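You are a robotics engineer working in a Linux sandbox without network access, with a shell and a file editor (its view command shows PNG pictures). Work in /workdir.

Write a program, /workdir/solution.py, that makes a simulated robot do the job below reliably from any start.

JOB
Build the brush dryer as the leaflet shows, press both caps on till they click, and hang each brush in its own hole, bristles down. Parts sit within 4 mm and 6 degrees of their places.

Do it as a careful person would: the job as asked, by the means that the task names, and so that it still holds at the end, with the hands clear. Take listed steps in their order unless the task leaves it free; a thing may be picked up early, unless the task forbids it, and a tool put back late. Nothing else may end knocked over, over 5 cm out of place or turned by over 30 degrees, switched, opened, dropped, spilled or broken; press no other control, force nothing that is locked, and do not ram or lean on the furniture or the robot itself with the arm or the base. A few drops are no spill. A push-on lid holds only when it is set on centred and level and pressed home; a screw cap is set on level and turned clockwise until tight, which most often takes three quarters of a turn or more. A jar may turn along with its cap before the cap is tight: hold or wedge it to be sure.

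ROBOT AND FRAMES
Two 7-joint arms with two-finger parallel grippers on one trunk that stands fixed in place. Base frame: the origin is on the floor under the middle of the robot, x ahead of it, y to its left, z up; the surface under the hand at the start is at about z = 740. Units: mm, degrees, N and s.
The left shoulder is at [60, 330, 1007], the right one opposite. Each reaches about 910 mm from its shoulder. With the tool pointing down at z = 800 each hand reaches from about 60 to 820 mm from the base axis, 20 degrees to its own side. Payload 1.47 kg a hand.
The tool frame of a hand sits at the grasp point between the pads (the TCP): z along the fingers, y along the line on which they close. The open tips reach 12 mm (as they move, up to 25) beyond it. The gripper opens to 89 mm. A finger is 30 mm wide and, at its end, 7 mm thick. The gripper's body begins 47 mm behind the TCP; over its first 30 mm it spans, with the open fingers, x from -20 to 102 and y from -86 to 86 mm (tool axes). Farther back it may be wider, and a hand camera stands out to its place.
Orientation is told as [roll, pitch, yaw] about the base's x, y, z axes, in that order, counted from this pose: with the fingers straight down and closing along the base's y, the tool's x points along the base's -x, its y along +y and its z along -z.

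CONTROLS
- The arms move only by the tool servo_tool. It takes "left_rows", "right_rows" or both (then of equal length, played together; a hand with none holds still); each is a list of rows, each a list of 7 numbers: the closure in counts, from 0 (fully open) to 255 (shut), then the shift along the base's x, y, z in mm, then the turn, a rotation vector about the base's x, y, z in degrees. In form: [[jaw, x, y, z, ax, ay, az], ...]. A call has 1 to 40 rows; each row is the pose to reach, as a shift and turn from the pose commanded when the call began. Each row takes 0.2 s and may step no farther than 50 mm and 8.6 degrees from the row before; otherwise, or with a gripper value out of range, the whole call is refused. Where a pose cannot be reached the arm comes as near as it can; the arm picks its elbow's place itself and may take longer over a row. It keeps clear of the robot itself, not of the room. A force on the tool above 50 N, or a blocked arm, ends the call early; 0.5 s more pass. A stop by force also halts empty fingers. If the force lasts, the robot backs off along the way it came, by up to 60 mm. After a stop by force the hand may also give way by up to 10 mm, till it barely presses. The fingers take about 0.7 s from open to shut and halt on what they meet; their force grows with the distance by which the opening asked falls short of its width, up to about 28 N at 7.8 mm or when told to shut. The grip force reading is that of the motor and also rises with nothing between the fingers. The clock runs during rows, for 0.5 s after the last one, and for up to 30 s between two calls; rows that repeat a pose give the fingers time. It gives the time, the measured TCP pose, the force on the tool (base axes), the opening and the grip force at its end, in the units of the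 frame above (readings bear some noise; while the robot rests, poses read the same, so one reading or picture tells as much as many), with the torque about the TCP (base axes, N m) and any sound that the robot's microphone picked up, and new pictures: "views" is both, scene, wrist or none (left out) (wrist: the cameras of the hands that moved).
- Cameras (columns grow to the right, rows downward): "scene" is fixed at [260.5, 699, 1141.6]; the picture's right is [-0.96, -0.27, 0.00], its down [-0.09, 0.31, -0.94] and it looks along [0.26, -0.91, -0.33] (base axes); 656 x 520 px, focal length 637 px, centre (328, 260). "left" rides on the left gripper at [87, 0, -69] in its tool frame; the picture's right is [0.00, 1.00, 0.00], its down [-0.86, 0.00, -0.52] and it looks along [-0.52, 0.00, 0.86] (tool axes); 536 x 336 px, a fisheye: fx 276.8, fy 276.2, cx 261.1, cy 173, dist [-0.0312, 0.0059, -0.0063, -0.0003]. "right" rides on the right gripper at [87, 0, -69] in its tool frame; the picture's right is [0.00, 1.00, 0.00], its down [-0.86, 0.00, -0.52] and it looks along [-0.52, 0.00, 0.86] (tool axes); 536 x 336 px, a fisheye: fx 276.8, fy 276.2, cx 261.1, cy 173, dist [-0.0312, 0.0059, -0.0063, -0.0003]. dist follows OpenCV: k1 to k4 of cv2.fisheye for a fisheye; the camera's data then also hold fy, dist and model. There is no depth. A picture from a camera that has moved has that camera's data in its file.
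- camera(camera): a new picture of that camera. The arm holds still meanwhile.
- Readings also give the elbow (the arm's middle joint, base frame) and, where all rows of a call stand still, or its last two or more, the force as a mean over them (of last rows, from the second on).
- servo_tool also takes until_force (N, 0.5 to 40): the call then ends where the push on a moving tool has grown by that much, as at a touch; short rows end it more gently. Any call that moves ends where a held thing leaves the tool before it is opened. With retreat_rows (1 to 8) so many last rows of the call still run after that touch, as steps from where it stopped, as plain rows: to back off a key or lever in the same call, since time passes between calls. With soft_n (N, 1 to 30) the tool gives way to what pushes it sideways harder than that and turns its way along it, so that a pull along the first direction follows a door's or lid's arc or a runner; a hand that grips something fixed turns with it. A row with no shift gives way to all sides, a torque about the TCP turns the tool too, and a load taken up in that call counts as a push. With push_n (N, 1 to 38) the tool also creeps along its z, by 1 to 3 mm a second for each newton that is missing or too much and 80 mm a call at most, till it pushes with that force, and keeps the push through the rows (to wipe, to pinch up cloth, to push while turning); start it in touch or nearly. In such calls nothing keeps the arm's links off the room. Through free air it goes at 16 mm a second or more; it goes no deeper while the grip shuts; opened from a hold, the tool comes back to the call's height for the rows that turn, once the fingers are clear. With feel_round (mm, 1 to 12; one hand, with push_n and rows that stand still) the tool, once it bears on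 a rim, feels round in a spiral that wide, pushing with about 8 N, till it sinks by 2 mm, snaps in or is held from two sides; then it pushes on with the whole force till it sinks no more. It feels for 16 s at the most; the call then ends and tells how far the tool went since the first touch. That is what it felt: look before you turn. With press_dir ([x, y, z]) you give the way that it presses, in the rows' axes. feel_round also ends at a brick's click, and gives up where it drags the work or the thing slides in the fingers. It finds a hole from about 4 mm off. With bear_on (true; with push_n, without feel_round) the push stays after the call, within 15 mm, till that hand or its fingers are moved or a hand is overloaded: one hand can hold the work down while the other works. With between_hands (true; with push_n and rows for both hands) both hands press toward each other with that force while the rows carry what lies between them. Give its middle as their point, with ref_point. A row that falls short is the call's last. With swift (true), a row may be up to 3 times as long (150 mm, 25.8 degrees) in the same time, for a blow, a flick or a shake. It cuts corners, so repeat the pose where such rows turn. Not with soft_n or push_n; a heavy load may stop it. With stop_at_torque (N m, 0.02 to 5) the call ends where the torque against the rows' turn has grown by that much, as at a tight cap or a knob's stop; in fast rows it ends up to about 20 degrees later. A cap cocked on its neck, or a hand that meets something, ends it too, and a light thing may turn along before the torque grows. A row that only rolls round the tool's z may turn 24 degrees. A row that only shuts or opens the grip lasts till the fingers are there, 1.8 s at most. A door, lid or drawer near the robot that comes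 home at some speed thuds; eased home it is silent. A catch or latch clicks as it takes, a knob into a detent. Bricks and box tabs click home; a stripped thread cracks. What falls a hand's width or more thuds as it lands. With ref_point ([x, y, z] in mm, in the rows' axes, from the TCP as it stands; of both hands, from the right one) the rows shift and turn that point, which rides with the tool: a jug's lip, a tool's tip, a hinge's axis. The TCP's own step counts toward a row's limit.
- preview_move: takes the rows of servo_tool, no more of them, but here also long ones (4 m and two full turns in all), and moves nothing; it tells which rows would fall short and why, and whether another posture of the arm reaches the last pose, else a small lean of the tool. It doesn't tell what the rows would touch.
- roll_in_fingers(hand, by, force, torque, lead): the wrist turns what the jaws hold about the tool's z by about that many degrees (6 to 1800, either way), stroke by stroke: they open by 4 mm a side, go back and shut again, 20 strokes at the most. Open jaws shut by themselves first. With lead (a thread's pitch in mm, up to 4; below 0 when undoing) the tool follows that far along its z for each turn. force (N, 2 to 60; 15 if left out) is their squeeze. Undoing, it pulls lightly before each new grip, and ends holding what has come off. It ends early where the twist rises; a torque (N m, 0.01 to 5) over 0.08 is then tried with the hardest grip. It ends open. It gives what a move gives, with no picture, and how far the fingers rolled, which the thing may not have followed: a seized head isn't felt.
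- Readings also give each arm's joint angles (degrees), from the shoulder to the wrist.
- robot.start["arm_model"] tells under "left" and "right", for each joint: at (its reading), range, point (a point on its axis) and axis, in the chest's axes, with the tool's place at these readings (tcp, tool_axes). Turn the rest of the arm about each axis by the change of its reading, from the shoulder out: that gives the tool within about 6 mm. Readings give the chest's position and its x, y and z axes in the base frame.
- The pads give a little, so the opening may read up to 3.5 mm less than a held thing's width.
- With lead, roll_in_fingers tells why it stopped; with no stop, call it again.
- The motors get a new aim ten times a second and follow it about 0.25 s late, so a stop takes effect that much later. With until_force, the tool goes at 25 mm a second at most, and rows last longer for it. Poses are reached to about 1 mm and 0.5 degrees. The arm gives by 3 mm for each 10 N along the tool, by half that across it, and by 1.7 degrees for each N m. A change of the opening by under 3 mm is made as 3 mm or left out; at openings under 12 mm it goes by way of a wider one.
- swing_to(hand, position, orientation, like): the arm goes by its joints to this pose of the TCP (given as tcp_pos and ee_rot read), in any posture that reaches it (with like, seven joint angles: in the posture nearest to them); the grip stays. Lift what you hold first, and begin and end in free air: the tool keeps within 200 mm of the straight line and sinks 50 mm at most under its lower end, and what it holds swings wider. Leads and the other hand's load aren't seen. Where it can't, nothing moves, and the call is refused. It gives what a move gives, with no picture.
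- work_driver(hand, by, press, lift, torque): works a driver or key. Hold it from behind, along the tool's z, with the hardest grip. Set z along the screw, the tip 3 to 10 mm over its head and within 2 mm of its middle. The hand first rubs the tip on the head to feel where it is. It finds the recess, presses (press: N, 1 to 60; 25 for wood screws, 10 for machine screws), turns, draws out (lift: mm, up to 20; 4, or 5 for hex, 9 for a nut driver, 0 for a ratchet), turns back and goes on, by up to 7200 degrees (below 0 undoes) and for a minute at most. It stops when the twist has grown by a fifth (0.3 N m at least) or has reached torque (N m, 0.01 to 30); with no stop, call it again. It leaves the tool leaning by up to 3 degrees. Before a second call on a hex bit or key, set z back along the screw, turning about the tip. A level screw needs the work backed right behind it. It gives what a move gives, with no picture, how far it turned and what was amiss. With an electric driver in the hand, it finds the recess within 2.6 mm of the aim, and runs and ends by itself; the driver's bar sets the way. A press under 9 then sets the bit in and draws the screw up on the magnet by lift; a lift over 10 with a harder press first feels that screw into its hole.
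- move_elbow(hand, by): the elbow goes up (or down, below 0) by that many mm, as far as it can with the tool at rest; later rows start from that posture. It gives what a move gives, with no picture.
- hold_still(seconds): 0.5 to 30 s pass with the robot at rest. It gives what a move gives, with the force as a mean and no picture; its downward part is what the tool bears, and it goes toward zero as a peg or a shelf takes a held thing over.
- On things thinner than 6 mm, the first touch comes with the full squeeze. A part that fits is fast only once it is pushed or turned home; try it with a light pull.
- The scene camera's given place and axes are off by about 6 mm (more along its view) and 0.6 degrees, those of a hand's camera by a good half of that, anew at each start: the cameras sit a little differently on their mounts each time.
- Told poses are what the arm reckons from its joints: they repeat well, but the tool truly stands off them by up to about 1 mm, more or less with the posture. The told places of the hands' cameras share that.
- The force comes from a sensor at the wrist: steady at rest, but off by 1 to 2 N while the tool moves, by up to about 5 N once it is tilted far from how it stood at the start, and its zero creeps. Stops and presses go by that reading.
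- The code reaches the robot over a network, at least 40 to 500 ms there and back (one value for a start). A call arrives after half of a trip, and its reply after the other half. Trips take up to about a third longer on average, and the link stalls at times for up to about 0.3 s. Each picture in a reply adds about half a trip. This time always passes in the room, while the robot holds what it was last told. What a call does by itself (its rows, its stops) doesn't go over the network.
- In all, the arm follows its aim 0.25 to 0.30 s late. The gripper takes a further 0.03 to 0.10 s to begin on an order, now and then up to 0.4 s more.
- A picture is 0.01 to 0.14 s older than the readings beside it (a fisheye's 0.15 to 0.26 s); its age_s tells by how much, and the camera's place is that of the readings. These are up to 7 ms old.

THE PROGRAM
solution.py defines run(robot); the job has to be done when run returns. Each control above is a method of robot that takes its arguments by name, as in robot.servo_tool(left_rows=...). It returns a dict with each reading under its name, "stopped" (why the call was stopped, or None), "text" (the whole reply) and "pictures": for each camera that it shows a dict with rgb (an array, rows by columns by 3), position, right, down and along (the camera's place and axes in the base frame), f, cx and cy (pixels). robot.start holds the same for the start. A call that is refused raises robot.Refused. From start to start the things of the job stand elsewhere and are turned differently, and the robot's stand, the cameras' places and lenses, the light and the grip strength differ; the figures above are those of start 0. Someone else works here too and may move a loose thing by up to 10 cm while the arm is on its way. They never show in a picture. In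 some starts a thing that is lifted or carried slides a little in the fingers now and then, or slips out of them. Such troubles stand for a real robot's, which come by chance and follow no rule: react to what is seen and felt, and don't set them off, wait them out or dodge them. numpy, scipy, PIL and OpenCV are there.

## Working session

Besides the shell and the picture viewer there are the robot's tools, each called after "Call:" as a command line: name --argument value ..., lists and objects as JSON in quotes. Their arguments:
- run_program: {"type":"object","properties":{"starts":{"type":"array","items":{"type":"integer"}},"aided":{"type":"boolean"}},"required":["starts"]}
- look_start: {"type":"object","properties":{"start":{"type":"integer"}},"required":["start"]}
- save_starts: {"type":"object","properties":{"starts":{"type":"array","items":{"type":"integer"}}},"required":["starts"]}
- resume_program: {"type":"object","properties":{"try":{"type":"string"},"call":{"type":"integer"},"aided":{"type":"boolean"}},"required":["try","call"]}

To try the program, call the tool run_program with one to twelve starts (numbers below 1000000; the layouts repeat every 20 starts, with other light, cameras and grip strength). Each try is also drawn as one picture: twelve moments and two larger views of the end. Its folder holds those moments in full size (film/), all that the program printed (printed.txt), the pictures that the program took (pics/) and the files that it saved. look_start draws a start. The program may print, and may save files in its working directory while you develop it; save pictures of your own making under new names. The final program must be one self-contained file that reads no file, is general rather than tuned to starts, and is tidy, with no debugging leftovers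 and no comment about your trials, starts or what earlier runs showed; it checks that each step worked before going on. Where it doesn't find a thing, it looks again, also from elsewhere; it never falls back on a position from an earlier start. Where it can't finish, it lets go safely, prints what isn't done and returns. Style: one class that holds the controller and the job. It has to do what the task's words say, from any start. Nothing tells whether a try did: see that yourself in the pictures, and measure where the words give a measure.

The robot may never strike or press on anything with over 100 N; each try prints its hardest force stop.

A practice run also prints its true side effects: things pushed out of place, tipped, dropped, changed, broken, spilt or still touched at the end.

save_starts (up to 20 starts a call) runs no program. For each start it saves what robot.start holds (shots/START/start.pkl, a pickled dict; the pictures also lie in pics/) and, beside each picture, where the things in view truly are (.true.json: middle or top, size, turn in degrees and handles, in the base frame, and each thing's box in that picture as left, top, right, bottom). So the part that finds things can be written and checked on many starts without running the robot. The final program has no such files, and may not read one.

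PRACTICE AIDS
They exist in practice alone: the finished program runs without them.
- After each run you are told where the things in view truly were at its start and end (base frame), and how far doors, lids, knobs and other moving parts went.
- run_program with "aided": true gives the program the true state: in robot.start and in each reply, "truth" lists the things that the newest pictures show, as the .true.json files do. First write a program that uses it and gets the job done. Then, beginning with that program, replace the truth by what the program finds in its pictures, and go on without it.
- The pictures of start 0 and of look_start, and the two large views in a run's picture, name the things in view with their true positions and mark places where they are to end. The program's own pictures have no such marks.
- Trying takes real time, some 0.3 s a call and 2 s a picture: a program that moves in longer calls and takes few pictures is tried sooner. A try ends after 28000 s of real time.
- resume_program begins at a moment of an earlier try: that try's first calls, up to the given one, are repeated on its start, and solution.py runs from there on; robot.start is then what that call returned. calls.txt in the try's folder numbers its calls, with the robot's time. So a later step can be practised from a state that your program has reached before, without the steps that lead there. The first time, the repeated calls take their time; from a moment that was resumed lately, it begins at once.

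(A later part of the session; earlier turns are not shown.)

```bash
cd /workdir && ls && cat mk.sh && wc -l p_*.py && cat p_head.py p_util.py p_motion.py p_kit.py
```

```text
cal1.py
cal2.py
cal3.py
d_base.py
dev.py
dry.py
dry.sh
dry2.py
e1.py
e2.py
e3.py
e4.py
e5.py
ed.py
ex1.py
ex2.py
ex3.py
ex4.py
ex5.py
full.txt
k2.py
kin.py
mk.sh
old
p_find.py
p_head.py
p_job.py
p_kit.py
p_motion.py
p_plan.py
p_tail.py
p_util.py
p_vision.py
pics
pr.sh
rat.py
rs.py
runs
shots
solution.py
start0
t1.py
t2.py
t3.py
t4.py
t5.py
t6.py
t7.py
tools.py
v
v1.py
v2.py
v3.py
v4.py
v5.py
v6.py
v7.py
v8.py
v9.py
vt.py
vv.py
w1.py
w2.py
w3.py
w4.py
w5.py
w6.py
w7.py
w8.py
x1.py
x2.py
x3.py
xa.py
xbase.py
xs.py
#!/bin/bash
cd /workdir; cat p_head.py p_util.py p_motion.py p_kit.py p_plan.py p_vision.py p_find.py p_job.py p_tail.py "$@" > solution.py && python3 -c "import solution" && wc -l solution.py
  211 p_find.py
   47 p_head.py
  218 p_job.py
   83 p_kit.py
  135 p_motion.py
   93 p_plan.py
    4 p_tail.py
  106 p_util.py
  126 p_vision.py
 1023 total
"""Builds the brush dryer (posts, rail, caps) and hangs the six brushes in it.

Lengths are in mm, angles in degrees. A pose is a pair (point, rotation matrix). A part's own
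frame has z up as the part sits in the finished dryer.
"""
from contextlib import suppress
from itertools import product
from types import SimpleNamespace

import cv2
import numpy as np
from scipy import ndimage
from scipy.spatial.transform import Rotation

UP = np.array([0.0, 0.0, 1.0])
FINGERS_DOWN = np.diag([-1.0, 1.0, -1.0])
SIDE = {"left": 1, "right": -1}
OTHER = {"left": "right", "right": "left"}
TABLE_HEIGHT = 740
CAMERA_ON_HAND = np.array([87.0, 0.0, -69.0])
FULL_GAP, LOOKING_GAP = 88.8, 60
TAKING_PLAY, LEAVING_PLAY = 11, 7  # how much wider than a part the fingers open
STAND_OFF, LEVEL = 70, 88.5
ATTEMPTS = 5

# The kit, in the frame of its work board (origin in the middle of the top, x away from the robot).
BOARD_HALF, BOARD_THICKNESS = (140, 280), 8
FOOT_X, POST_Y, SOCKET_FLOOR, SOCKET_TOP = 55, 118, 6, 26
POST_LENGTH, RAIL_THICKNESS = 84, 14
BRUSHES = {  # handle diameter, length below the handle, y of the cradle, y of the hole
    "pink": (23, 70, -207, 87.5), "black": (21, 64, 251, 52.5), "teal": (19, 66, 167, 17.5),
    "red": (17, 61, -249, -17.5), "purple": (15, 62, 209, -52.5), "yellow": (13, 55, -165, -87.5)}

TINTS = {  # log red/green, log blue/green, log brightness
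    "board": (-0.13, -0.10, -0.50), "shadow": (-0.10, -0.06, -1.00),
    "white": (0.02, -0.03, 0.00), "wood": (0.20, -0.35, -0.25),
    "pink": (0.44, 0.15, -0.25), "black": (0.01, 0.01, -1.05), "teal": (-0.63, -0.02, -0.65),
    "red": (0.78, 0.04, -0.75), "purple": (0.29, 0.54, -0.60), "yellow": (0.18, -0.84, -0.45)}

# From where the left hand views the whole board: x, y, z, heading, tilt. The right hand mirrors it.
SURVEY = ((-20, 250, 230, 0, 20), (-40, 70, 240, -90, 0), (-40, 70, 180, 0, 0), (-40, 70, 240, 90, 0),
          (-40, 0, 230, 0, 25))

# How far off a guess may be: three shifts and three turns.
AT_REST = (4, 4, 0.3, 0.2, 0.2, 3)
IN_SEAT = (3, 3, 2, 2, 2, 2)
ANYHOW = (10, 10, 8, 8, 8, 8)
def vec(*values):
    return np.array(values, float)


def norm(v):
    return np.linalg.norm(v, axis=-1)


def unit(v):
    return v / (norm(v)[..., None] + 1e-12)


def turn(axis, degrees):
    """Rotation matrix about an axis given as a vector or as 'x', 'y' or 'z'."""
    axis = np.eye(3)["xyz".index(axis)] if isinstance(axis, str) else axis
    return cv2.Rodrigues(np.radians(degrees) * unit(axis))[0]


def turn_vector(rotation):
    return Rotation.from_matrix(rotation).as_rotvec(degrees=True)


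def roll_pitch_yaw(axes):
    """The robot's three angles for these tool axes; also right where the tool is level."""
    rotation = axes @ FINGERS_DOWN
    roll = np.degrees(np.arctan2(rotation[2, 1], rotation[2, 2]))
    rest = rotation @ turn("x", -roll)
    return [float(roll), *np.degrees(np.arctan2([-rest[2, 0], -rest[0, 1]], [rest[2, 2], rest[1, 1]])).tolist()]


def aim(heading, tilt=0.0):
    """Tool axes with the camera toward `heading`; tilt 0 points down, 90 is level, camera on top."""
    return turn("z", 180 + heading) @ turn("y", tilt) @ FINGERS_DOWN


def wrap(degrees, period=360.0):
    return (degrees + period / 2) % period - period / 2


def compose(outer, inner):
    return outer[0] + outer[1] @ inner[0], outer[1] @ inner[1]


def invert(pose):
    return -pose[1].T @ pose[0], pose[1].T


def place(pose, points):
    return points @ pose[1].T + pose[0]


def nudge(pose, change, frame, pivot):
    """The pose shifted and turned (about its point `pivot`) by six numbers given in the axes `frame`."""
    rotation = cv2.Rodrigues(np.radians(frame @ change[3:]))[0] @ pose[1]
    return place(pose, pivot) + frame @ change[:3] - rotation @ pivot, rotation


def backed(pose, by=STAND_OFF):
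    return pose[0] - by * pose[1][:, 2], pose[1]


def is_level(axes):
    return axes[2, 2] > -0.4


def upright(x=0.0, y=0.0, z=0.0):
    return vec(x, y, z), np.eye(3)


def lattice(*ranges):
    return np.array(list(product(*ranges)), float)


def lathe(*profile, y=0.0):
    """Points of a round body about z, from pairs of radius and height."""
    angles = np.arange(24) * np.pi / 12
    return np.array([(r * np.cos(a), y + r * np.sin(a), z) for r, z in profile for a in angles])


def piece(points, material=None, hole=False):
    """A convex piece of a thing whose outline shows in pictures. Without a material any edge will do."""
    return SimpleNamespace(points=points, material=material, hole=hole)


def moved(pieces, pose):
    return [piece(place(pose, shape.points), shape.material, shape.hole) for shape in pieces]


def filled(block, spacing):
    """Points all through a block, which is given by its ranges along x, y and z."""
    return lattice(*(np.linspace(low, high, int(np.ceil(abs(high - low) / spacing)) + 1) for low, high in block))


def blobs(excess, merit):
    """Masks of the three best connected regions where this table is above zero."""
    labels, count = ndimage.label(excess > 0)
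    merits = ndimage.labeled_comprehension(excess, labels, np.arange(count) + 1, merit, float, 0) if count else []
    return [labels == index + 1 for index in np.argsort(merits)[:-4:-1]]


def along(direction):
    """Axes for a thing that lies with its z in this direction: its x points down."""
    sideways = unit(np.cross(UP, direction))
    return np.c_[np.cross(sideways, direction), sideways, direction]


class BrushDryer:
    """Controller and job. A step that does not go as planned raises RuntimeError."""

    def __init__(self, robot):
        self.robot = robot
        self.reading = dict(robot.start)
        self.jaw = {hand: 0 for hand in SIDE}
        self.goal = {hand: self.pose(hand) for hand in SIDE}
        self.mount = {camera: np.zeros(6) for camera in (*SIDE, "scene")}
        self.active = self.held = self.board = None
        self.caps_home = 0  # counted by ear: a cap snaps on and pops off
        self.parts = []

    # ------------------------------------------------------------------ kinematics

    def forward(self, hand, joints):
        """Tool pose, and each joint's point and axis, at these joint angles."""
        model = self.robot.start["arm_model"][hand]
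        axes = unit(np.array(model["axis"], float))
        rotation, shift = np.eye(3), vec(*self.robot.start["chest position"])
        points, directions = [], []
        for point, axis, angle in zip(np.array(model["point"], float), axes, joints - np.array(model["at"])):
            points.append(rotation @ point + shift)
            directions.append(rotation @ axis)
            step = turn(axis, angle)
            shift = shift + rotation @ (point - step @ point)
            rotation = rotation @ step
        return (rotation @ vec(*model["tcp"]) + shift, rotation @ np.array(model["tool_axes"]).T,
                np.array(points), np.array(directions))

    def posture(self, hand, point, axes):
        """Joint angles for a pose with the elbow up, or None if the arm cannot take it."""
        limits = np.array(self.robot.start["arm_model"][hand]["range"], float)
        low, high = limits[:, 0] + 4, limits[:, 1] - 4
        side = SIDE[hand]
        wrist = point - 247 * axes[:, 2]
        if -side * wrist[1] > max(wrist[0] - 40, 100):  # across the trunk
            return None
        swing = np.degrees(np.arctan2(330 - side * wrist[1], wrist[0] - 60))
        heading = np.degrees(np.arctan2(axes[0, 1], -axes[1, 1]))
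        joints = vec(swing, 15, 0, 125, -120, 55, 130) if is_level(axes) else \
            vec(swing, 15, 0, 110, 0, 55, np.clip(wrap(heading + side * swing) * side, low[6], high[6]))
        for count in range(60):
            reached, reached_axes, points, directions = self.forward(hand, joints)
            error = np.r_[point - reached, 300 * np.radians(turn_vector(axes @ reached_axes.T))]
            jacobian = np.vstack([np.cross(directions, reached - points).T, 300 * directions.T])
            inverse = jacobian.T @ np.linalg.inv(jacobian @ jacobian.T + 200 * np.eye(6))
            wish = np.maximum(low + 20 - joints, 0) - np.maximum(joints - high + 20, 0)
            wish[[0, 2]] += 0.25 * vec(swing - joints[0], -joints[2])
            change = np.degrees(inverse @ error) + (np.eye(7) - inverse @ jacobian) @ wish * 0.5 * (count < 45)
            joints = np.clip(joints + change * min(1.0, 12 / (np.abs(change).max() + 1e-9)), low, high)
        return joints if norm(error) < 1 and joints[3] > 25 else None

    # ------------------------------------------------------------------ motion

    def call(self, control, **arguments):
        try:
            reply = getattr(self.robot, control)(**arguments)
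        except self.robot.Refused as refusal:
            raise RuntimeError(f"{control} was refused: {refusal}") from None
        self.reading.update(reply)
        self.caps_home += ("snap" in reply.get("text", "")) - ("pop" in reply.get("text", ""))
        return reply

    def pose(self, hand):
        angles = Rotation.from_euler("xyz", self.reading[hand + "_ee_rot"], degrees=True)
        return vec(*self.reading[hand + "_tcp_pos"]), angles.as_matrix() @ FINGERS_DOWN

    def gap(self, hand):
        return self.reading[hand + "_finger_gap"]

    def play(self, hand, path, **options):
        """Follows a list of poses, one to a row. Tells whether a touch that was asked for ended it."""
        for first in range(0, len(path), 40):
            origin, axes = self.goal[hand]
            part = path[first:first + 40]
            rows = [[self.jaw[hand], *map(float, point - origin), *map(float, turn_vector(turned @ axes.T))]
                    for point, turned in part]
            stopped = self.call("servo_tool", **{hand + "_rows": rows}, **options)["stopped"]
            point, turned = self.pose(hand)
            end, end_axes = part[-1]
            if stopped and "as much as was asked" in stopped:
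                way = unit(end - origin)
                self.goal[hand] = origin + way * ((point - origin) @ way), end_axes
                return True
            yields = "push_n" in options or "soft_n" in options
            short = "out of reach" in self.reading["text"] and norm(point - end) > 2.5
            astray = norm(point - end) > 30 or norm(turn_vector(turned @ end_axes.T)) > 3
            self.goal[hand] = (point, turned) if stopped or yields or short or astray else part[-1]
            if stopped or not yields and (short or astray):
                raise RuntimeError(f"the {hand} hand did not arrive ({stopped or 'out of reach'})")
        return False

    def make_good(self, hand):
        """In free air: takes up what the hand stands off its goal, as it does after a hard push."""
        point, axes = self.goal[hand]
        if norm(self.pose(hand)[0] - point) > 1.8:
            self.goal[hand] = self.pose(hand)
            self.move(hand, point, axes)

    def move(self, hand, point=None, axes=None, step=40.0, gap=None, hold=0, **options):
        """Straight move, `step` mm to a row, then `hold` rows at rest."""
        origin, start = self.goal[hand]
        shift = np.zeros(3) if point is None else point - origin
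        twist = np.zeros(3) if axes is None else turn_vector(axes @ start.T)
        if gap is not None:
            self.jaw[hand] = int(np.clip(255 * (1 - gap / FULL_GAP), 0, 255))
        count = int(np.ceil(max(norm(shift) / step, norm(twist) / 8, 1)))
        path = [(origin + shift * part, turn(twist, norm(twist) * part) @ start)
                for part in np.arange(1, count + 1) / count]
        return self.play(hand, path + path[-1:] * hold, **options)

    def shift(self, hand, by, **options):
        return self.move(hand, self.goal[hand][0] + by, **options)

    def swings(self, hand, origin, pose, length=160, angle=30):
        """Splits a straight way into short swings: the tool's pose and the joint angles after each."""
        target = self.posture(hand, *pose)
        if target is None:
            raise RuntimeError(f"the {hand} hand cannot reach {pose[0].round()}")
        joints = vec(*self.reading[hand + "_joint angles"])
        count = int(np.ceil(max(norm(pose[0] - origin) / length, (np.abs(target - joints) / angle)[:6].max(),
                                abs(target - joints)[6] / (3 * angle))))
        steps = zip(np.linspace(origin, pose[0], count + 1)[1:-1], np.linspace(joints, target, count + 1)[1:-1])
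        return [((point, self.forward(hand, like)[1]), like) for point, like in steps] + [(pose, target)]

    def travel(self, hand, pose):
        """Straight way through free air, in swings that keep the elbow up and the wrist unwound."""
        for (point, axes), like in self.swings(hand, self.goal[hand][0], pose):
            stopped = self.call("swing_to", hand=hand, position=point.tolist(), orientation=roll_pitch_yaw(axes),
                                like=like.tolist())["stopped"]
            if stopped or norm(self.pose(hand)[0] - point) > 5:
                self.goal[hand] = self.pose(hand)
                raise RuntimeError(f"the {hand} hand did not arrive ({stopped or 'out of reach'})")
            self.goal[hand] = point, axes

    # ------------------------------------------------------------------ the kit

    def lay_out_kit(self):
        """Describes the parts, in the leaflet's order, each at the place where the board keeps it.

        A part goes to `seat` in the frame of its `base`, which is known by its `marks`. It meets the base
        `entry` above the seat and counts as in within `home` of it. A grasp is a handicap, the tool's tilt,
        a height on the part's axis and the depth of that point along the fingers. `spins` are the sides from which the
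        part can be taken, `turns` the ways in which it can sit.
        """
        def part(name, stored, rounding=0, **facts):
            return SimpleNamespace(name=name, pose=stored and compose(self.board, stored), rounding=rounding,
                                   done=False, attempts=0, **facts)

        any_way, square, sides = np.arange(-180, 180, 5), (0, 90, -90, 180), (POST_Y, -POST_Y)
        self.foot = part("foot", upright(FOOT_X), pieces=[
            piece(lattice((-8.4, 8.4), (y - 8.4, y + 8.4), (SOCKET_TOP,)), "white", hole=True) for y in sides])
        self.posts = [part(
            f"{hand} post", upright(-104, 85 * side), material="wood", width=16, block=((-8, 8), (-8, 8), (0, 109)),
            pieces=[piece(lattice((-8, 8), (-8, 8), (0, POST_LENGTH)), "wood"),
                    piece(lathe((4, POST_LENGTH), (4, 108), (3, 109)))],
            grasps=[(0, 0, 74, 0), (30, LEVEL, 76, 18.5), (50, 80, 72, 21)], spins=square, turns=square,
            base=self.foot, marks=self.foot.pieces, seat=vec(0, POST_Y * side, SOCKET_FLOOR),
            entry=20, home=8, force=8) for hand, side in SIDE.items()]
        standing = [piece(lattice((-8, 8), (y - 8, y + 8), (SOCKET_TOP, SOCKET_FLOOR + POST_LENGTH)), "wood")
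                    for y in sides]
        holes = [(y, diameter - 5.5) for diameter, _, _, y in BRUSHES.values()] + [(y, 8.6) for y in sides]
        rail = (-15, 15), (-132, 132), (0, RAIL_THICKNESS)
        self.rail = part(
            "rail", upright(-38, 0, 10), material="wood", width=30, block=rail, pieces=[piece(lattice(*rail), "wood")]
            + [piece(lathe((bore / 2, RAIL_THICKNESS), y=y), "wood", hole=True) for y, bore in holes],
            grasps=[(0, 0, 20, 0), (30, 0, 26.5, 0)], spins=(90, -90), turns=(0,),
            base=self.foot, marks=standing, seat=vec(0, 0, SOCKET_FLOOR + POST_LENGTH), entry=25, home=6, force=8)
        self.caps = [part(
            f"{hand} cap", None, material=None, width=19, block=((-9, 9), (-9, 9), (0, 17)),
            pieces=[piece(lathe((9.5, 0), (9.5, 15), (7.3, 17)))],
            grasps=[(0, 0, 29, 0), (40, 0, 35, 0), (60, 35, 13.5, 20),
                    (0, LEVEL, 16.5, 18), (20, LEVEL, 13, 18), (40, LEVEL, 9.5, 18)],
            spins=any_way, turns=any_way, base=self.rail, marks=self.rail.pieces, seat=vec(0, POST_Y * side, RAIL_THICKNESS + 0.5),
            entry=10.5, home=8.5, force=8) for hand, side in SIDE.items()]
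        self.brushes = []
        for colour, (diameter, below, cradle_y, hole_y) in BRUSHES.items():
            radius = diameter / 2
            handle = lathe((radius, 0), (radius, 66), (radius - 1.5, 95), (radius - 2.3, 97.2), (radius - 4, 98))
            self.brushes.append(part(
                f"{colour} brush", (vec(-32, cradle_y, 9.5 + radius), along(vec(1, 0, 0))), material=colour,
                width=diameter, block=((-radius, radius), (-radius, radius), (-below, 98)), rounding=radius,
                pieces=[piece(handle, colour), piece(lathe((radius - 3.5, -45), (radius - 3.5, -10)))],
                grasps=[(off + shallow, LEVEL, height, depth) for off, height in ((0, 43), (5, 37), (40, 58), (80, 78), (80, 22))
                        for shallow, depth in ((0, 13), (4, 16), (40, 18), (70, 20.5))],
                spins=any_way, turns=any_way, base=self.rail, marks=self.rail.pieces,
                seat=vec(0, hole_y, RAIL_THICKNESS), entry=below, home=4, force=3))
        self.parts = [*self.posts, self.rail, *self.caps, *self.brushes]

    def clutter(self, without=None):
        """The blocks that stand on the board and round it, each with its pose and the radius of its edges."""
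        blocks = [((14, 99), (-141, 141), (0, 12)), ((175, 500), (-250, 250), (-8, 70)),
                  ((215, 500), (-250, 250), (70, 270)), ((-600, 600), (-900, -500), (-8, 900)),
                  ((-140, 140), (-280, 280), (-40, 0)), ((-600, 600), (-900, 900), (-900, -BOARD_THICKNESS))]
        for side in (1, -1):
            blocks += [((40, 70), (103 * side, 133 * side), (0, SOCKET_TOP)),
                       ((-118, -90), (71 * side, 99 * side), (0, 12)), ((-54, -21), (80 * side, 90 * side), (0, 10))]
        for diameter, _, y, _ in BRUSHES.values():
            blocks += [(x, (y - diameter / 2 - 4.5, y + diameter / 2 + 4.5), (0, diameter + 8))
                       for x in ((-21, -13), (40, 47))]
        return [(self.board, block, 0) for block in blocks] + [
            (part.pose, part.block, part.rounding) for part in self.parts if part.pose and part is not without]

    def ground(self, points):
        """Points of the board's frame, set down on the board or the table."""
        beside = (np.abs(points[..., :2]) - 5 > BOARD_HALF).any(-1, keepdims=True)
        return place(self.board, points * (1, 1, 0) - BOARD_THICKNESS * UP * beside)

    @staticmethod
    def seat(part, angle=0, raised=0):
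        return compose(part.base.pose, (part.seat + UP * raised, turn("z", angle)))

    def sits(self, part):
        """Whether the part was last seen in its seat. A cap may still wait to be pressed home."""
        point, axes = compose(invert(self.seat(part)), part.pose)
        return bool(norm(point[:2]) < 4 and -4 < point[2] < part.home and axes[2, 2] > np.cos(np.radians(6))
                    and (part is not self.rail or axes[0, 0] > np.cos(np.radians(6))))
```

```bash
cd /workdir && cat p_plan.py p_vision.py p_find.py
```

```text
    # ------------------------------------------------------------------ room to move

    @staticmethod
    def finger_blocks(gap):
        """The blocks that make up the two fingers, in the tool frame."""
        tip = np.interp(gap, (30, 44, 67, 89), (25, 23.7, 19.3, 12))
        blocks = [((-13, 15), (0, 7), (0, -13)), ((-14, 16), (0, 13), (-13, -40)),
                  ((-17, 17), (0, 22), (-36, -75)), ((-8, 8), (22, 50), (-55, -85))]
        return [(x, side * (vec(*y) + gap / 2), vec(*z) + tip) for x, y, z in blocks for side in (1, -1)]

    def hand_points(self, gap):
        """Points all over a hand, in the tool frame: fingers, body, side box, camera and wrist."""
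        body = [((-24, 34), (-54, 54), (-47, -75)), ((-60, 0), (-35, 35), (-75, -125)),
                ((30, 115), (-20, 20), (-54, -105))]
        return np.vstack([*(filled(block, 7) for block in self.finger_blocks(gap)), *(filled(b, 15) for b in body),
                          lathe((42, -90), (46, -105), *product((25, 50), range(-120, -270, -15)))])

    def room(self, hand, points, without=None):
        """How far these points of a hand stay from each thing about; below 0 where they reach into it."""
        other_hand = (self.rest(OTHER[hand]), ((-60, 115), (-90, 90), (-400, 25)), 0)
        distances = []
        for (point, axes), block, rounding in self.clutter(without) + [other_hand]:
            low, high = np.sort(block).T[..., None]
            beyond = np.abs(axes.T @ (points - point).T - (low + high) / 2) - (high - low) / 2 + rounding
            distances.append(np.min(np.sqrt((beyond.clip(0) ** 2).sum(0)) + beyond.max(0).clip(max=0)) - rounding)
        return np.array(distances)

    def rest(self, hand):
        return vec(430, self.board[0][1] + 330 * SIDE[hand], 1100), aim(0)

    def go(self, hand, pose, gap=None):
        """Takes a hand to a pose by the lowest way that is clear. The other hand makes room first."""
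        if self.active == OTHER[hand]:
            self.go(self.active, self.rest(self.active))
        self.active = hand
        start = self.goal[hand]
        points = self.hand_points(self.gap(hand))
        if self.held:
            points = np.vstack([points, place(invert(self.held.grip), filled(self.held.part.block, 8))])
        for height in range(int(min(start[0][2], pose[0][2])), 1120, 20):
            up, over = ((point + UP * max(height - point[2], 0), axes) for point, axes in (start, pose))
            way = [(point, start[1]) for point in np.linspace(start[0], up[0], 4)] \
                + [step for step, _ in self.swings(hand, up[0], over, 25, 5)]
            clouds = [place(step, points) for step in way]
            ends = place(start, points), place(pose, points)
            if all(self.room(hand, cloud).min() >= min(20, *(0.3 * norm(cloud - end).max() - 3 for end in ends))
                   for cloud in clouds):
                break
        else:
            up, over = ((point + UP * max(1120 - point[2], 0), axes) for point, axes in (start, pose))
        if up[0][2] > start[0][2]:
            self.move(hand, *up, step=30)
        self.travel(hand, over)
        if over[0][2] > pose[0][2] or gap is not None and abs(gap - self.gap(hand)) > 3:
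            self.move(hand, *pose, step=25, gap=gap)

    def hands_for(self, point):
        """Both hands, first the one on whose side the point lies."""
        return sorted(SIDE, key=lambda hand: -SIDE[hand] * (point[1] - 0.9 * self.board[0][1]))

    def choose(self, hand, part, poses, gap):
        """Picks the handiest of these tool poses. Gives its cost and its index, or None if none will do."""
        points, ranking = self.hand_points(gap), []
        for index, pose in enumerate(poses):
            level = is_level(pose[1])
            usual = aim(4 * SIDE[hand], LEVEL) if level else aim(-SIDE[hand])
            awkward = norm(turn_vector(pose[1] @ usual.T))
            if not level or awkward < 30:
                room = self.room(hand, place(pose, points), without=part)
                if room.min() > 0.5:
                    ranking.append((np.sum((6 - room).clip(0) ** 2) + awkward * (awkward / 10 if level else 0.2), index))
        return next((choice for choice in sorted(ranking)[:20] if all(
            self.posture(hand, *backed(poses[choice[1]], by)) is not None for by in (0, STAND_OFF))), None)

    def plan(self, part):
        """Chooses the hand, its pose on the part (the grip), and how the part is to be turned in its seat."""
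        hands = self.hands_for((part.pose[0] + self.seat(part)[0]) / 2)
        best, least = None, np.inf
        for (hand, farther), (handicap, tilt, height, depth) in product(
                zip(hands, (50, 0) if part.attempts > 3 else (0, 50)), part.grasps):
            cost = farther + handicap
            grips = [backed((UP * height, aim(spin, tilt)), depth) for spin in part.spins]
            taking = cost < least and self.choose(
                hand, part, [compose(part.pose, grip) for grip in grips], part.width + TAKING_PLAY)
            leaving = taking and cost + taking[0] < least and self.choose(
                hand, part, [compose(self.seat(part, angle, part.home - 2), grips[taking[1]]) for angle in part.turns],
                part.width + LEAVING_PLAY)
            if leaving and cost + taking[0] + leaving[0] < least:
                best, least = (hand, grips[taking[1]], part.turns[leaving[1]]), cost + taking[0] + leaving[0]
        if not best:
            raise RuntimeError("no hand can take it as it lies")
        return best

    # ------------------------------------------------------------------ pictures

    def view_of(self, camera, picture):
        """A picture as linear light, with its camera's told pose and the pixels that show the room."""
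        left, _, right = np.linalg.svd(np.array([picture["right"], picture["down"], picture["along"]], float).T)
        light = cv2.GaussianBlur((picture["rgb"] / np.float32(255)) ** 2.2, (0, 0), 0.7)
        view = SimpleNamespace(camera=camera, lens=picture, told=(vec(*picture["position"]), left @ right),
                               light=light, clear=np.ones(light.shape[:2], np.uint8))
        if camera in SIDE:
            view.told = place(self.pose(camera), CAMERA_ON_HAND), view.told[1]
            rows, columns = np.indices(view.clear.shape)
            view.clear[np.hypot(rows - picture["cy"], columns - picture["cx"]) > 1.02 * picture["f"]] = 0
            for finger in self.finger_blocks(self.gap(camera)):
                seen = self.pixels(view, place(self.pose(camera), lattice(*finger)))
                cv2.fillConvexPoly(view.clear, cv2.convexHull(np.int32(seen.round())), 0)
        view.clear = cv2.erode(view.clear, np.ones((5, 5)), borderValue=0)
        view.light /= np.percentile(view.light[view.clear > 0, 1], 85)
        return view

    def look(self, camera):
        self.call("hold_still", seconds=0.5)
        return self.view_of(camera, self.call("camera", camera=camera)["pictures"][camera])

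    def eye(self, view):
        return nudge(view.told, self.mount[view.camera], view.told[1], np.zeros(3))

    def pixels(self, view, points):
        x, y, z = np.moveaxis(place(invert(self.eye(view)), points), -1, 0)
        lens, off_axis = view.lens, np.hypot(x, y) + 1e-9
        if "dist" in lens:
            angle = np.minimum(np.arctan2(off_axis, z), 1.4)
            scale = angle * np.polyval([*lens["dist"][::-1], 1], angle ** 2) / off_axis
        else:
            scale = 1 / np.maximum(z, 1)
        return np.stack([lens["cx"] + lens["f"] * scale * x, lens["cy"] + lens.get("fy", lens["f"]) * scale * y], -1)

    @staticmethod
    def sample(view, pixels):
        """The light at a table of pixels, and whether each of them shows the room."""
        pixels = pixels.astype(np.float32)
        return (cv2.remap(view.light, pixels, None, cv2.INTER_CUBIC).clip(0),
                cv2.remap(view.clear, pixels, None, cv2.INTER_NEAREST) > 0)

    @staticmethod
    def tint(light):
        red, green, blue = np.moveaxis(np.log(light ** (1 / 2.2) + 0.04), -1, 0)
        return np.stack([red - green, blue - green, (red + green + blue) / 3], -1)

    def looks_like(self, light, material, leeway=0.0):
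        """Tells for each of these colours whether no other material is nearer in tint by more than `leeway`."""
        tint = self.tint(light)
        distance = {name: norm((tint - typical) * (1, 1, 0.2)) for name, typical in TINTS.items()}
        return distance[material] <= np.min(list(distance.values()), 0) + leeway

    def outline(self, view, shape, pose):
        """Points on a piece's outline as this view has it: in the thing's frame, as pixels, outward normals."""
        rays = shape.points - place(invert(pose), self.eye(view)[0])
        ahead = unit(unit(rays).mean(0))
        across = unit(np.cross(ahead, np.eye(3)[np.abs(ahead).argmin()]))
        flat = np.c_[rays @ across, rays @ np.cross(ahead, across)] / (rays @ ahead)[:, None]
        order = cv2.convexHull(np.float32(1000 * flat), returnPoints=False).ravel()
        order = np.r_[order, order[0]]
        corners = shape.points[order]
        length = np.r_[0, np.cumsum(norm(np.diff(unit(rays[order]), axis=0)))] * view.lens["f"]
        stops = np.linspace(0, length[-1], int(np.clip(length[-1] / 3, 12, 200)), endpoint=False) + 0.5
        points, onward = (np.stack([np.interp(at, length, values) for values in corners.T], -1)
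                          for at in (stops, stops + 0.1))
        pixels = self.pixels(view, place(pose, points))
        return points, pixels, unit(self.pixels(view, place(pose, onward)) - pixels)[:, ::-1] * (1, -1)

    def edges(self, view, shape, pose, reach):
        """Seeks a piece's edge within `reach` pixels of its outline. Also counts the outline's points in sight."""
        points, pixels, normals = self.outline(view, shape, pose)
        steps = np.arange(-reach - 3, reach + 3.1, 0.5)
        lines = pixels[:, None] + steps[:, None] * normals[:, None]
        aside = normals[:, None, ::-1] * (1, -1)
        light, clear = self.sample(view, lines)
        light = (light + self.sample(view, lines + aside)[0] + self.sample(view, lines - aside)[0]) / 3
        inner, outer = light[:, :-10], light[:, 10:]
        fall = norm(light[:, 4:-6] - light[:, 6:-4])
        good = clear[:, 5:-5] & (fall > 0.03 * light[:, 5:-5].max(-1) + 0.003)
        if shape.hole:
            good &= self.looks_like(outer, shape.material, 0.15) & (light[:, 4:-6] < light[:, 6:-4])[..., 0]
        elif shape.material:
            good &= self.looks_like(inner, shape.material, 0.15) & ~self.looks_like(outer, shape.material)
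        before, peak, after = fall[:, :-2], fall[:, 1:-1], fall[:, 2:]
        merit = peak * (good[:, 1:-1] & (peak >= before) & (peak >= after)) / (1 + (steps[6:-6] / reach) ** 2)
        best = np.arange(len(points)), merit.argmax(1)
        offset = steps[6:-6][best[1]] + (before - after)[best] / np.minimum(4 * (before + after - 2 * peak)[best], -1e-9)
        in_sight = clear[:, len(steps) // 2]
        found = in_sight & (merit[best] > 0)
        return SimpleNamespace(view=view, points=points[found], normals=normals[found], in_sight=in_sight.sum(),
                               pixels=(pixels + offset[:, None] * normals)[found])

    def fit(self, views, pieces, guess, slack, frame=np.eye(3), reach=8, calibrate=None):
        """Moves a model onto its edges in the views. Gives the pose and the share of its outline that matches.

        `slack` tells how far the guess may be off: three shifts and three turns in the axes `frame`.
        With `calibrate`, the mount of that camera is fitted along with the pose.
        """
        pivot = np.vstack([shape.points for shape in pieces]).mean(0)
        spread = np.r_[slack, [5, 5, 8, 0.7, 0.7, 0.7] if calibrate else []]

        def posed(change):
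            if calibrate:
                self.mount[calibrate] = change[6:] * spread[6:]
            return nudge(guess, change[:6] * spread[:6], frame, pivot)

        def misses(change):
            pose = posed(change)
            return np.concatenate([((self.pixels(view, place(pose, points)) - pixels) * normals).sum(1)
                                   for view, points, pixels, normals in marks])

        change = np.zeros(len(spread))
        for width in (reach, reach, max(reach // 2, 2), 3, 2):
            found = [[self.edges(view, shape, posed(change), width) for shape in pieces] for view in views]
            marks = [(view, *(np.vstack([getattr(edge, name) for edge in edges])
                              for name in ("points", "pixels", "normals"))) for view, edges in zip(views, found)]
            for _ in range(4):
                miss = misses(change)
                slopes = np.stack([misses(change + 1e-3 * step) - miss for step in np.eye(len(change))], 1) / 1e-3
                weighted = slopes.T / (1 + (miss / (width / 4)) ** 2) / (1 + len(miss) / 60)
                change -= np.linalg.solve(weighted @ slopes + np.eye(len(change)), weighted @ miss + change)
        in_sight = sum(edge.in_sight for edges in found for edge in edges)
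        return posed(change), (np.abs(misses(change)) < 1.2).sum() / max(in_sight, 20)

    # ------------------------------------------------------------------ finding things

    def view_from(self, hand, point, axes):
        """A picture from this pose, or from as little above it as leaves room."""
        points = self.hand_points(LOOKING_GAP)
        while point[2] < 1100 and self.room(hand, place((point, axes), points)).min() < 20:
            point = point + 10 * UP
        self.go(hand, (point, axes), LOOKING_GAP)
        return self.look(hand)

    def views_from(self, stations):
        """Pictures from those of these stations (hand, point, tool axes) that can be reached."""
        views = []
        for station in stations:
            with suppress(RuntimeError):
                views.append(self.view_from(*station))
        if not views:
            raise RuntimeError("no camera can get there")
        return views

    def survey(self, ahead=0):
        return self.views_from((hand, place(self.board, vec(x + ahead, y * side, z)), aim(heading * side, tilt))
                               for hand, side in SIDE.items() for x, y, z, heading, tilt in SURVEY)

    def rough_board(self, views):
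        """The board's pose from the largest green patch on the table, or None."""
        points = lattice(np.arange(100, 1000, 4), np.arange(-700, 700, 4), (TABLE_HEIGHT + BOARD_THICKNESS,))
        points = points.reshape(225, 350, 3)
        green, seen = np.zeros((2, *points.shape[:2]))
        for view in views:
            light, clear = self.sample(view, self.pixels(view, points))
            tint = self.tint(cv2.blur(light, (3, 3)))
            if clear.any():
                tint -= np.median(tint[clear & (tint[..., 2] >= np.percentile(tint[clear, 2], 70))], 0)
                green += clear & (tint[..., 0] < -0.08) & (tint[..., 1] < 0.04) & (tint[..., 2] > -1.2)
                seen += clear
        mask = cv2.morphologyEx(np.uint8(green > 0.4 * seen), cv2.MORPH_OPEN, np.ones((3, 3)))
        _, labels, stats, _ = cv2.connectedComponentsWithStats(cv2.dilate(mask, np.ones((5, 5))))
        if len(stats) < 2:
            return None
        patch = points[(labels == 1 + stats[1:, cv2.CC_STAT_AREA].argmax()) & (mask > 0)]
        middle, size, angle = cv2.minAreaRect(np.float32(patch[:, :2]))
        if np.abs(np.sort(size) / 2 - BOARD_HALF).max() > 50:
            return None
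        return vec(*middle, patch[0, 2]), turn("z", wrap(angle + 90 * (size[0] > size[1]), 180))

    def fit_board(self, views, calibrate=False):
        """Measures the board in a survey, and carries along all that is on it. Tells whether that worked.

        With `calibrate`, which needs the kit as it comes, it also finds how the cameras sit on the hands.
        """
        x, y = BOARD_HALF
        marks = [piece(lattice((-x, x), (-y, y), (0, -BOARD_THICKNESS)), "board")]
        guess, poses = self.rough_board(views) or self.board, []
        for hand in SIDE:
            own = [view for view in views if view.camera == hand]
            if not own:
                return False
            pose, share = self.fit(own, marks, guess, (20, 20, 0.1, 0.01, 0.01, 5), reach=24)
            if calibrate:
                kit = [shape for part in (self.foot, self.rail)
                       for shape in moved(part.pieces, compose(invert(self.board), part.pose))]
                pose, share = self.fit(own, marks + kit, pose, (5, 5, 1, 0.01, 0.01, 2), reach=6, calibrate=hand)
            if share < 0.4:
                return False
            poses.append(pose)
        board = (poses[0][0] + poses[1][0]) / 2, turn("z", np.mean([turn_vector(axes)[2] for _, axes in poses]))
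        for part in (self.foot, *self.parts):
            part.pose = part.pose and compose(board, compose(invert(self.board), part.pose))
        self.board = board
        return True

    def screened(self, view, things):
        """The view cut down to the table between its front edge and the leaflet, less these blocks."""
        def patch(pose, block):
            corners = self.pixels(view, place(pose, filled(block, 30))).round()
            return cv2.fillConvexPoly(0 * view.clear, cv2.convexHull(np.int32(corners)), 1)

        clear = view.clear * patch(self.board, ((-215, 180), (-500, 500), (-8, -8)))
        for pose, block, _ in things:
            clear[patch(pose, np.sort(block) + (-4, 4)) > 0] = 0
        return SimpleNamespace(**{**vars(view), "clear": clear})

    def cap_spots(self, views):
        """Places where a white thing of a cap's size stands out from its ground, the likeliest first."""
        points = self.ground(lattice(np.arange(-230, 176, 2), np.arange(-490, 490, 2), (0,))).reshape(-1, 490, 3)
        across, down = np.mgrid[-9:10, -9:10] * 2
        radius, sector = np.hypot(across, down), np.floor(np.arctan2(down, across) / np.pi * 4) % 8
        zones = [radius < 7] + [(radius > 11) & (radius < 17) & (sector == k) for k in range(8)]
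        things = [thing for thing in self.clutter() if np.ptp(thing[1][0]) < 200]
        total, seen = np.zeros((2, *points.shape[:2]))
        for view in views:
            light, clear = self.sample(self.screened(view, things), self.pixels(view, points + 16 * UP))
            disc, *ring = (cv2.filter2D(np.log(light.min(-1) + 0.02), -1, zone / zone.sum()) for zone in zones)
            weight = clear * (300 / norm(points + 16 * UP - self.eye(view)[0])) ** 3
            total += weight * (disc - np.sort(ring, 0)[-2]).clip(-0.05, 0.3) * self.looks_like(light, "white", 0.1)
            seen += weight
        likeness = total / (seen + 0.2)
        return [np.average(points[blob], 0, likeness[blob]) for blob in blobs(likeness - 0.03, np.max)]

    def streaks(self, part, views):
        """Middle and direction of each streak in space that has a part's colour in most views."""
        grid = lattice(np.arange(-200, 180, 4), np.arange(-480, 480, 4), np.arange(-4, 170, 4))
        points = place(self.board, grid).reshape(95, 240, -1, 3)
        alike = [(other.pose, other.block, 0) for other in self.parts
                 if other.pose and other is not part and other.material == part.material]
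        total, seen = np.zeros((2, *points.shape[:3]))
        for view in views:
            view = self.screened(view, alike)
            view.light = np.float32(self.looks_like(view.light, part.material))
            match, clear = (table.reshape(seen.shape) for table in self.sample(
                view, self.pixels(view, points).reshape(95 * 240, -1, 2)))
            total, seen = total + clear * match, seen + clear
        likeness = total / (seen + 1.5)
        for blob in blobs(likeness - 0.75 * likeness.max(), np.sum):
            middle = points[blob].mean(0)
            yield middle, np.linalg.svd(points[blob] - middle, full_matrices=False)[2][0]

    def cap_stances(self, spot):
        """The poses in which a cap can rest on a spot: on its rim, on its top, or on its side."""
        lying = [along(turn("z", angle)[0]) for angle in range(0, 360, 30)]
        return [upright(*spot), (spot + 17 * UP, turn("x", 180))] + [
            (spot + 9.5 * UP - 8.5 * axes[:, 2], axes) for axes in lying]

    def guesses(self, part, views):
        """For each place where a loose part may be, the poses that it may have there."""
        if part in self.caps:
            seated = self.match(part, views, self.seat(part), IN_SEAT)[1] > 0.4
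            return [[self.seat(part)]] * int(seated) + [self.cap_stances(spot) for spot in self.cap_spots(views)]
        points = part.pieces[0].points
        middle = (points.min(0) + points.max(0)) / 2
        turns = [turn("x", 90) @ turn("y", -90)] if part is self.rail else [np.eye(3)]
        return ([self.fit(views, part.pieces, (spot - axes @ middle, axes), ANYHOW, reach=12)[0]
                 for axes in (along(end) @ turned for end in (way, -way) for turned in turns)]
                for spot, way in self.streaks(part, views))

    def shading(self, views, pose):
        """How well the light on a cap in this pose agrees with the views: up is bright, its hole dark."""
        barrel = lathe((9.5, 3), (9.5, 7), (9.5, 11), (9.5, 14))
        top, rim, hole = lathe((2, 17), (4, 17), (6, 17)), lathe((6.8, 0)), lathe((1, 0), (2.5, 0))
        points = place(pose, np.vstack([barrel, top, rim, hole]))
        normals = np.vstack([unit(barrel * (1, 1, 0)), 0 * top + UP, 0 * rim - UP, 0 * hole - UP]) @ pose[1].T
        shade = 0.6 * normals[:, 2].clip(0) - (np.arange(len(points)) >= len(points) - len(hole))
        expected, actual = [], []
        for view in views:
            light, clear = self.sample(view, self.pixels(view, points)[None])
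            facing = clear[0] & ((unit(self.eye(view)[0] - points) * normals).sum(1) > 0.2)
            if facing.any():
                shine = np.log(light[0, facing].mean(-1) + 0.02)
                expected.extend(shade[facing] - shade[facing].mean())
                actual.extend(shine - shine.mean())
        return np.dot(expected, actual) / (norm(vec(*expected)) * np.hypot(norm(vec(*actual)), 0.7) + 1e-9)

    def match(self, part, views, guess, slack, reach=8):
        """Fits a part that is not in the hand. Gives its pose and how sure that is, up to 1."""
        pieces = part.pieces
        if part in self.posts and guess[1][2, 2] > 0.9:
            pieces = [piece(np.maximum(pieces[0].points, (-8, -8, part.entry)), part.material), pieces[1]]
        pose, share = self.fit(views, pieces, guess, slack, reach=reach)
        return pose, share * self.shading(views, pose) if part in self.caps else share

    def examine(self, part, guesses):
        """Looks at a place from three sides. Tells whether the part is there, near one of these poses."""
        middle = place(guesses[0], part.pieces[0].points).mean(0)
        hand, over = self.hands_for(middle)[0], middle + UP * (STAND_OFF if part in self.caps else 120)
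        part.pose = guesses[0]
        views = self.views_from([(hand, over - vec(60, 0, 0), aim(90)), (hand, over - vec(60, 0, 0), aim(-90)),
                                 (hand, over, aim(0))])
        slack, reach = ((4, 4, 0.5, 0.2, 0.2, 15), 6) if part in self.caps else (ANYHOW, 16)
        pose, sure = max((self.match(part, views, guess, slack, reach) for guess in guesses), key=lambda fit: fit[1])
        part.pose = pose if sure > (0.45 if part in self.caps else 0.35) else None
        return part.pose is not None

    def find(self, part):
        """Finds how a part lies: where it was last seen, in its seat, or anywhere. Tells whether that worked."""
        if part.pose:
            guesses = [part.pose]
            if part in self.caps and not self.sits(part):
                guesses += self.cap_stances(self.ground(place(invert(self.board), place(part.pose, 8.5 * UP))))
            if self.examine(part, guesses):
                return True
        for ahead in (0, 80, -50):
            views = self.survey(ahead)
            self.fit_board(views)
            if any(self.examine(part, guesses) for guesses in self.guesses(part, views)):
                return True
        return False

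    def find_kit(self):
        """Finds the board, how the cameras sit, and where the two caps are."""
        views = [self.view_of(camera, picture) for camera, picture in self.robot.start["pictures"].items()]
        self.board = self.rough_board(views)
        for x, (hand, side) in product((380, 500), SIDE.items()):
            if not self.board:
                self.travel(hand, (vec(x, 200 * side, 1100), aim(0, 20)))
                views.append(self.look(hand))
                self.board = self.rough_board(views)
        if not self.board:
            raise RuntimeError("the work board is nowhere to be seen")
        self.lay_out_kit()
        for hand in SIDE:
            self.travel(hand, self.rest(hand))
        for ahead in (0, 40):
            views = self.survey(ahead)
            if self.fit_board(views, calibrate=True):
                spots = self.cap_spots(views)[:2]
                for cap, spot in zip(self.caps, sorted(spots, key=lambda spot: -spot[1])):
                    cap.pose = upright(*spot)
                return
        raise RuntimeError("the work board could not be measured")
```

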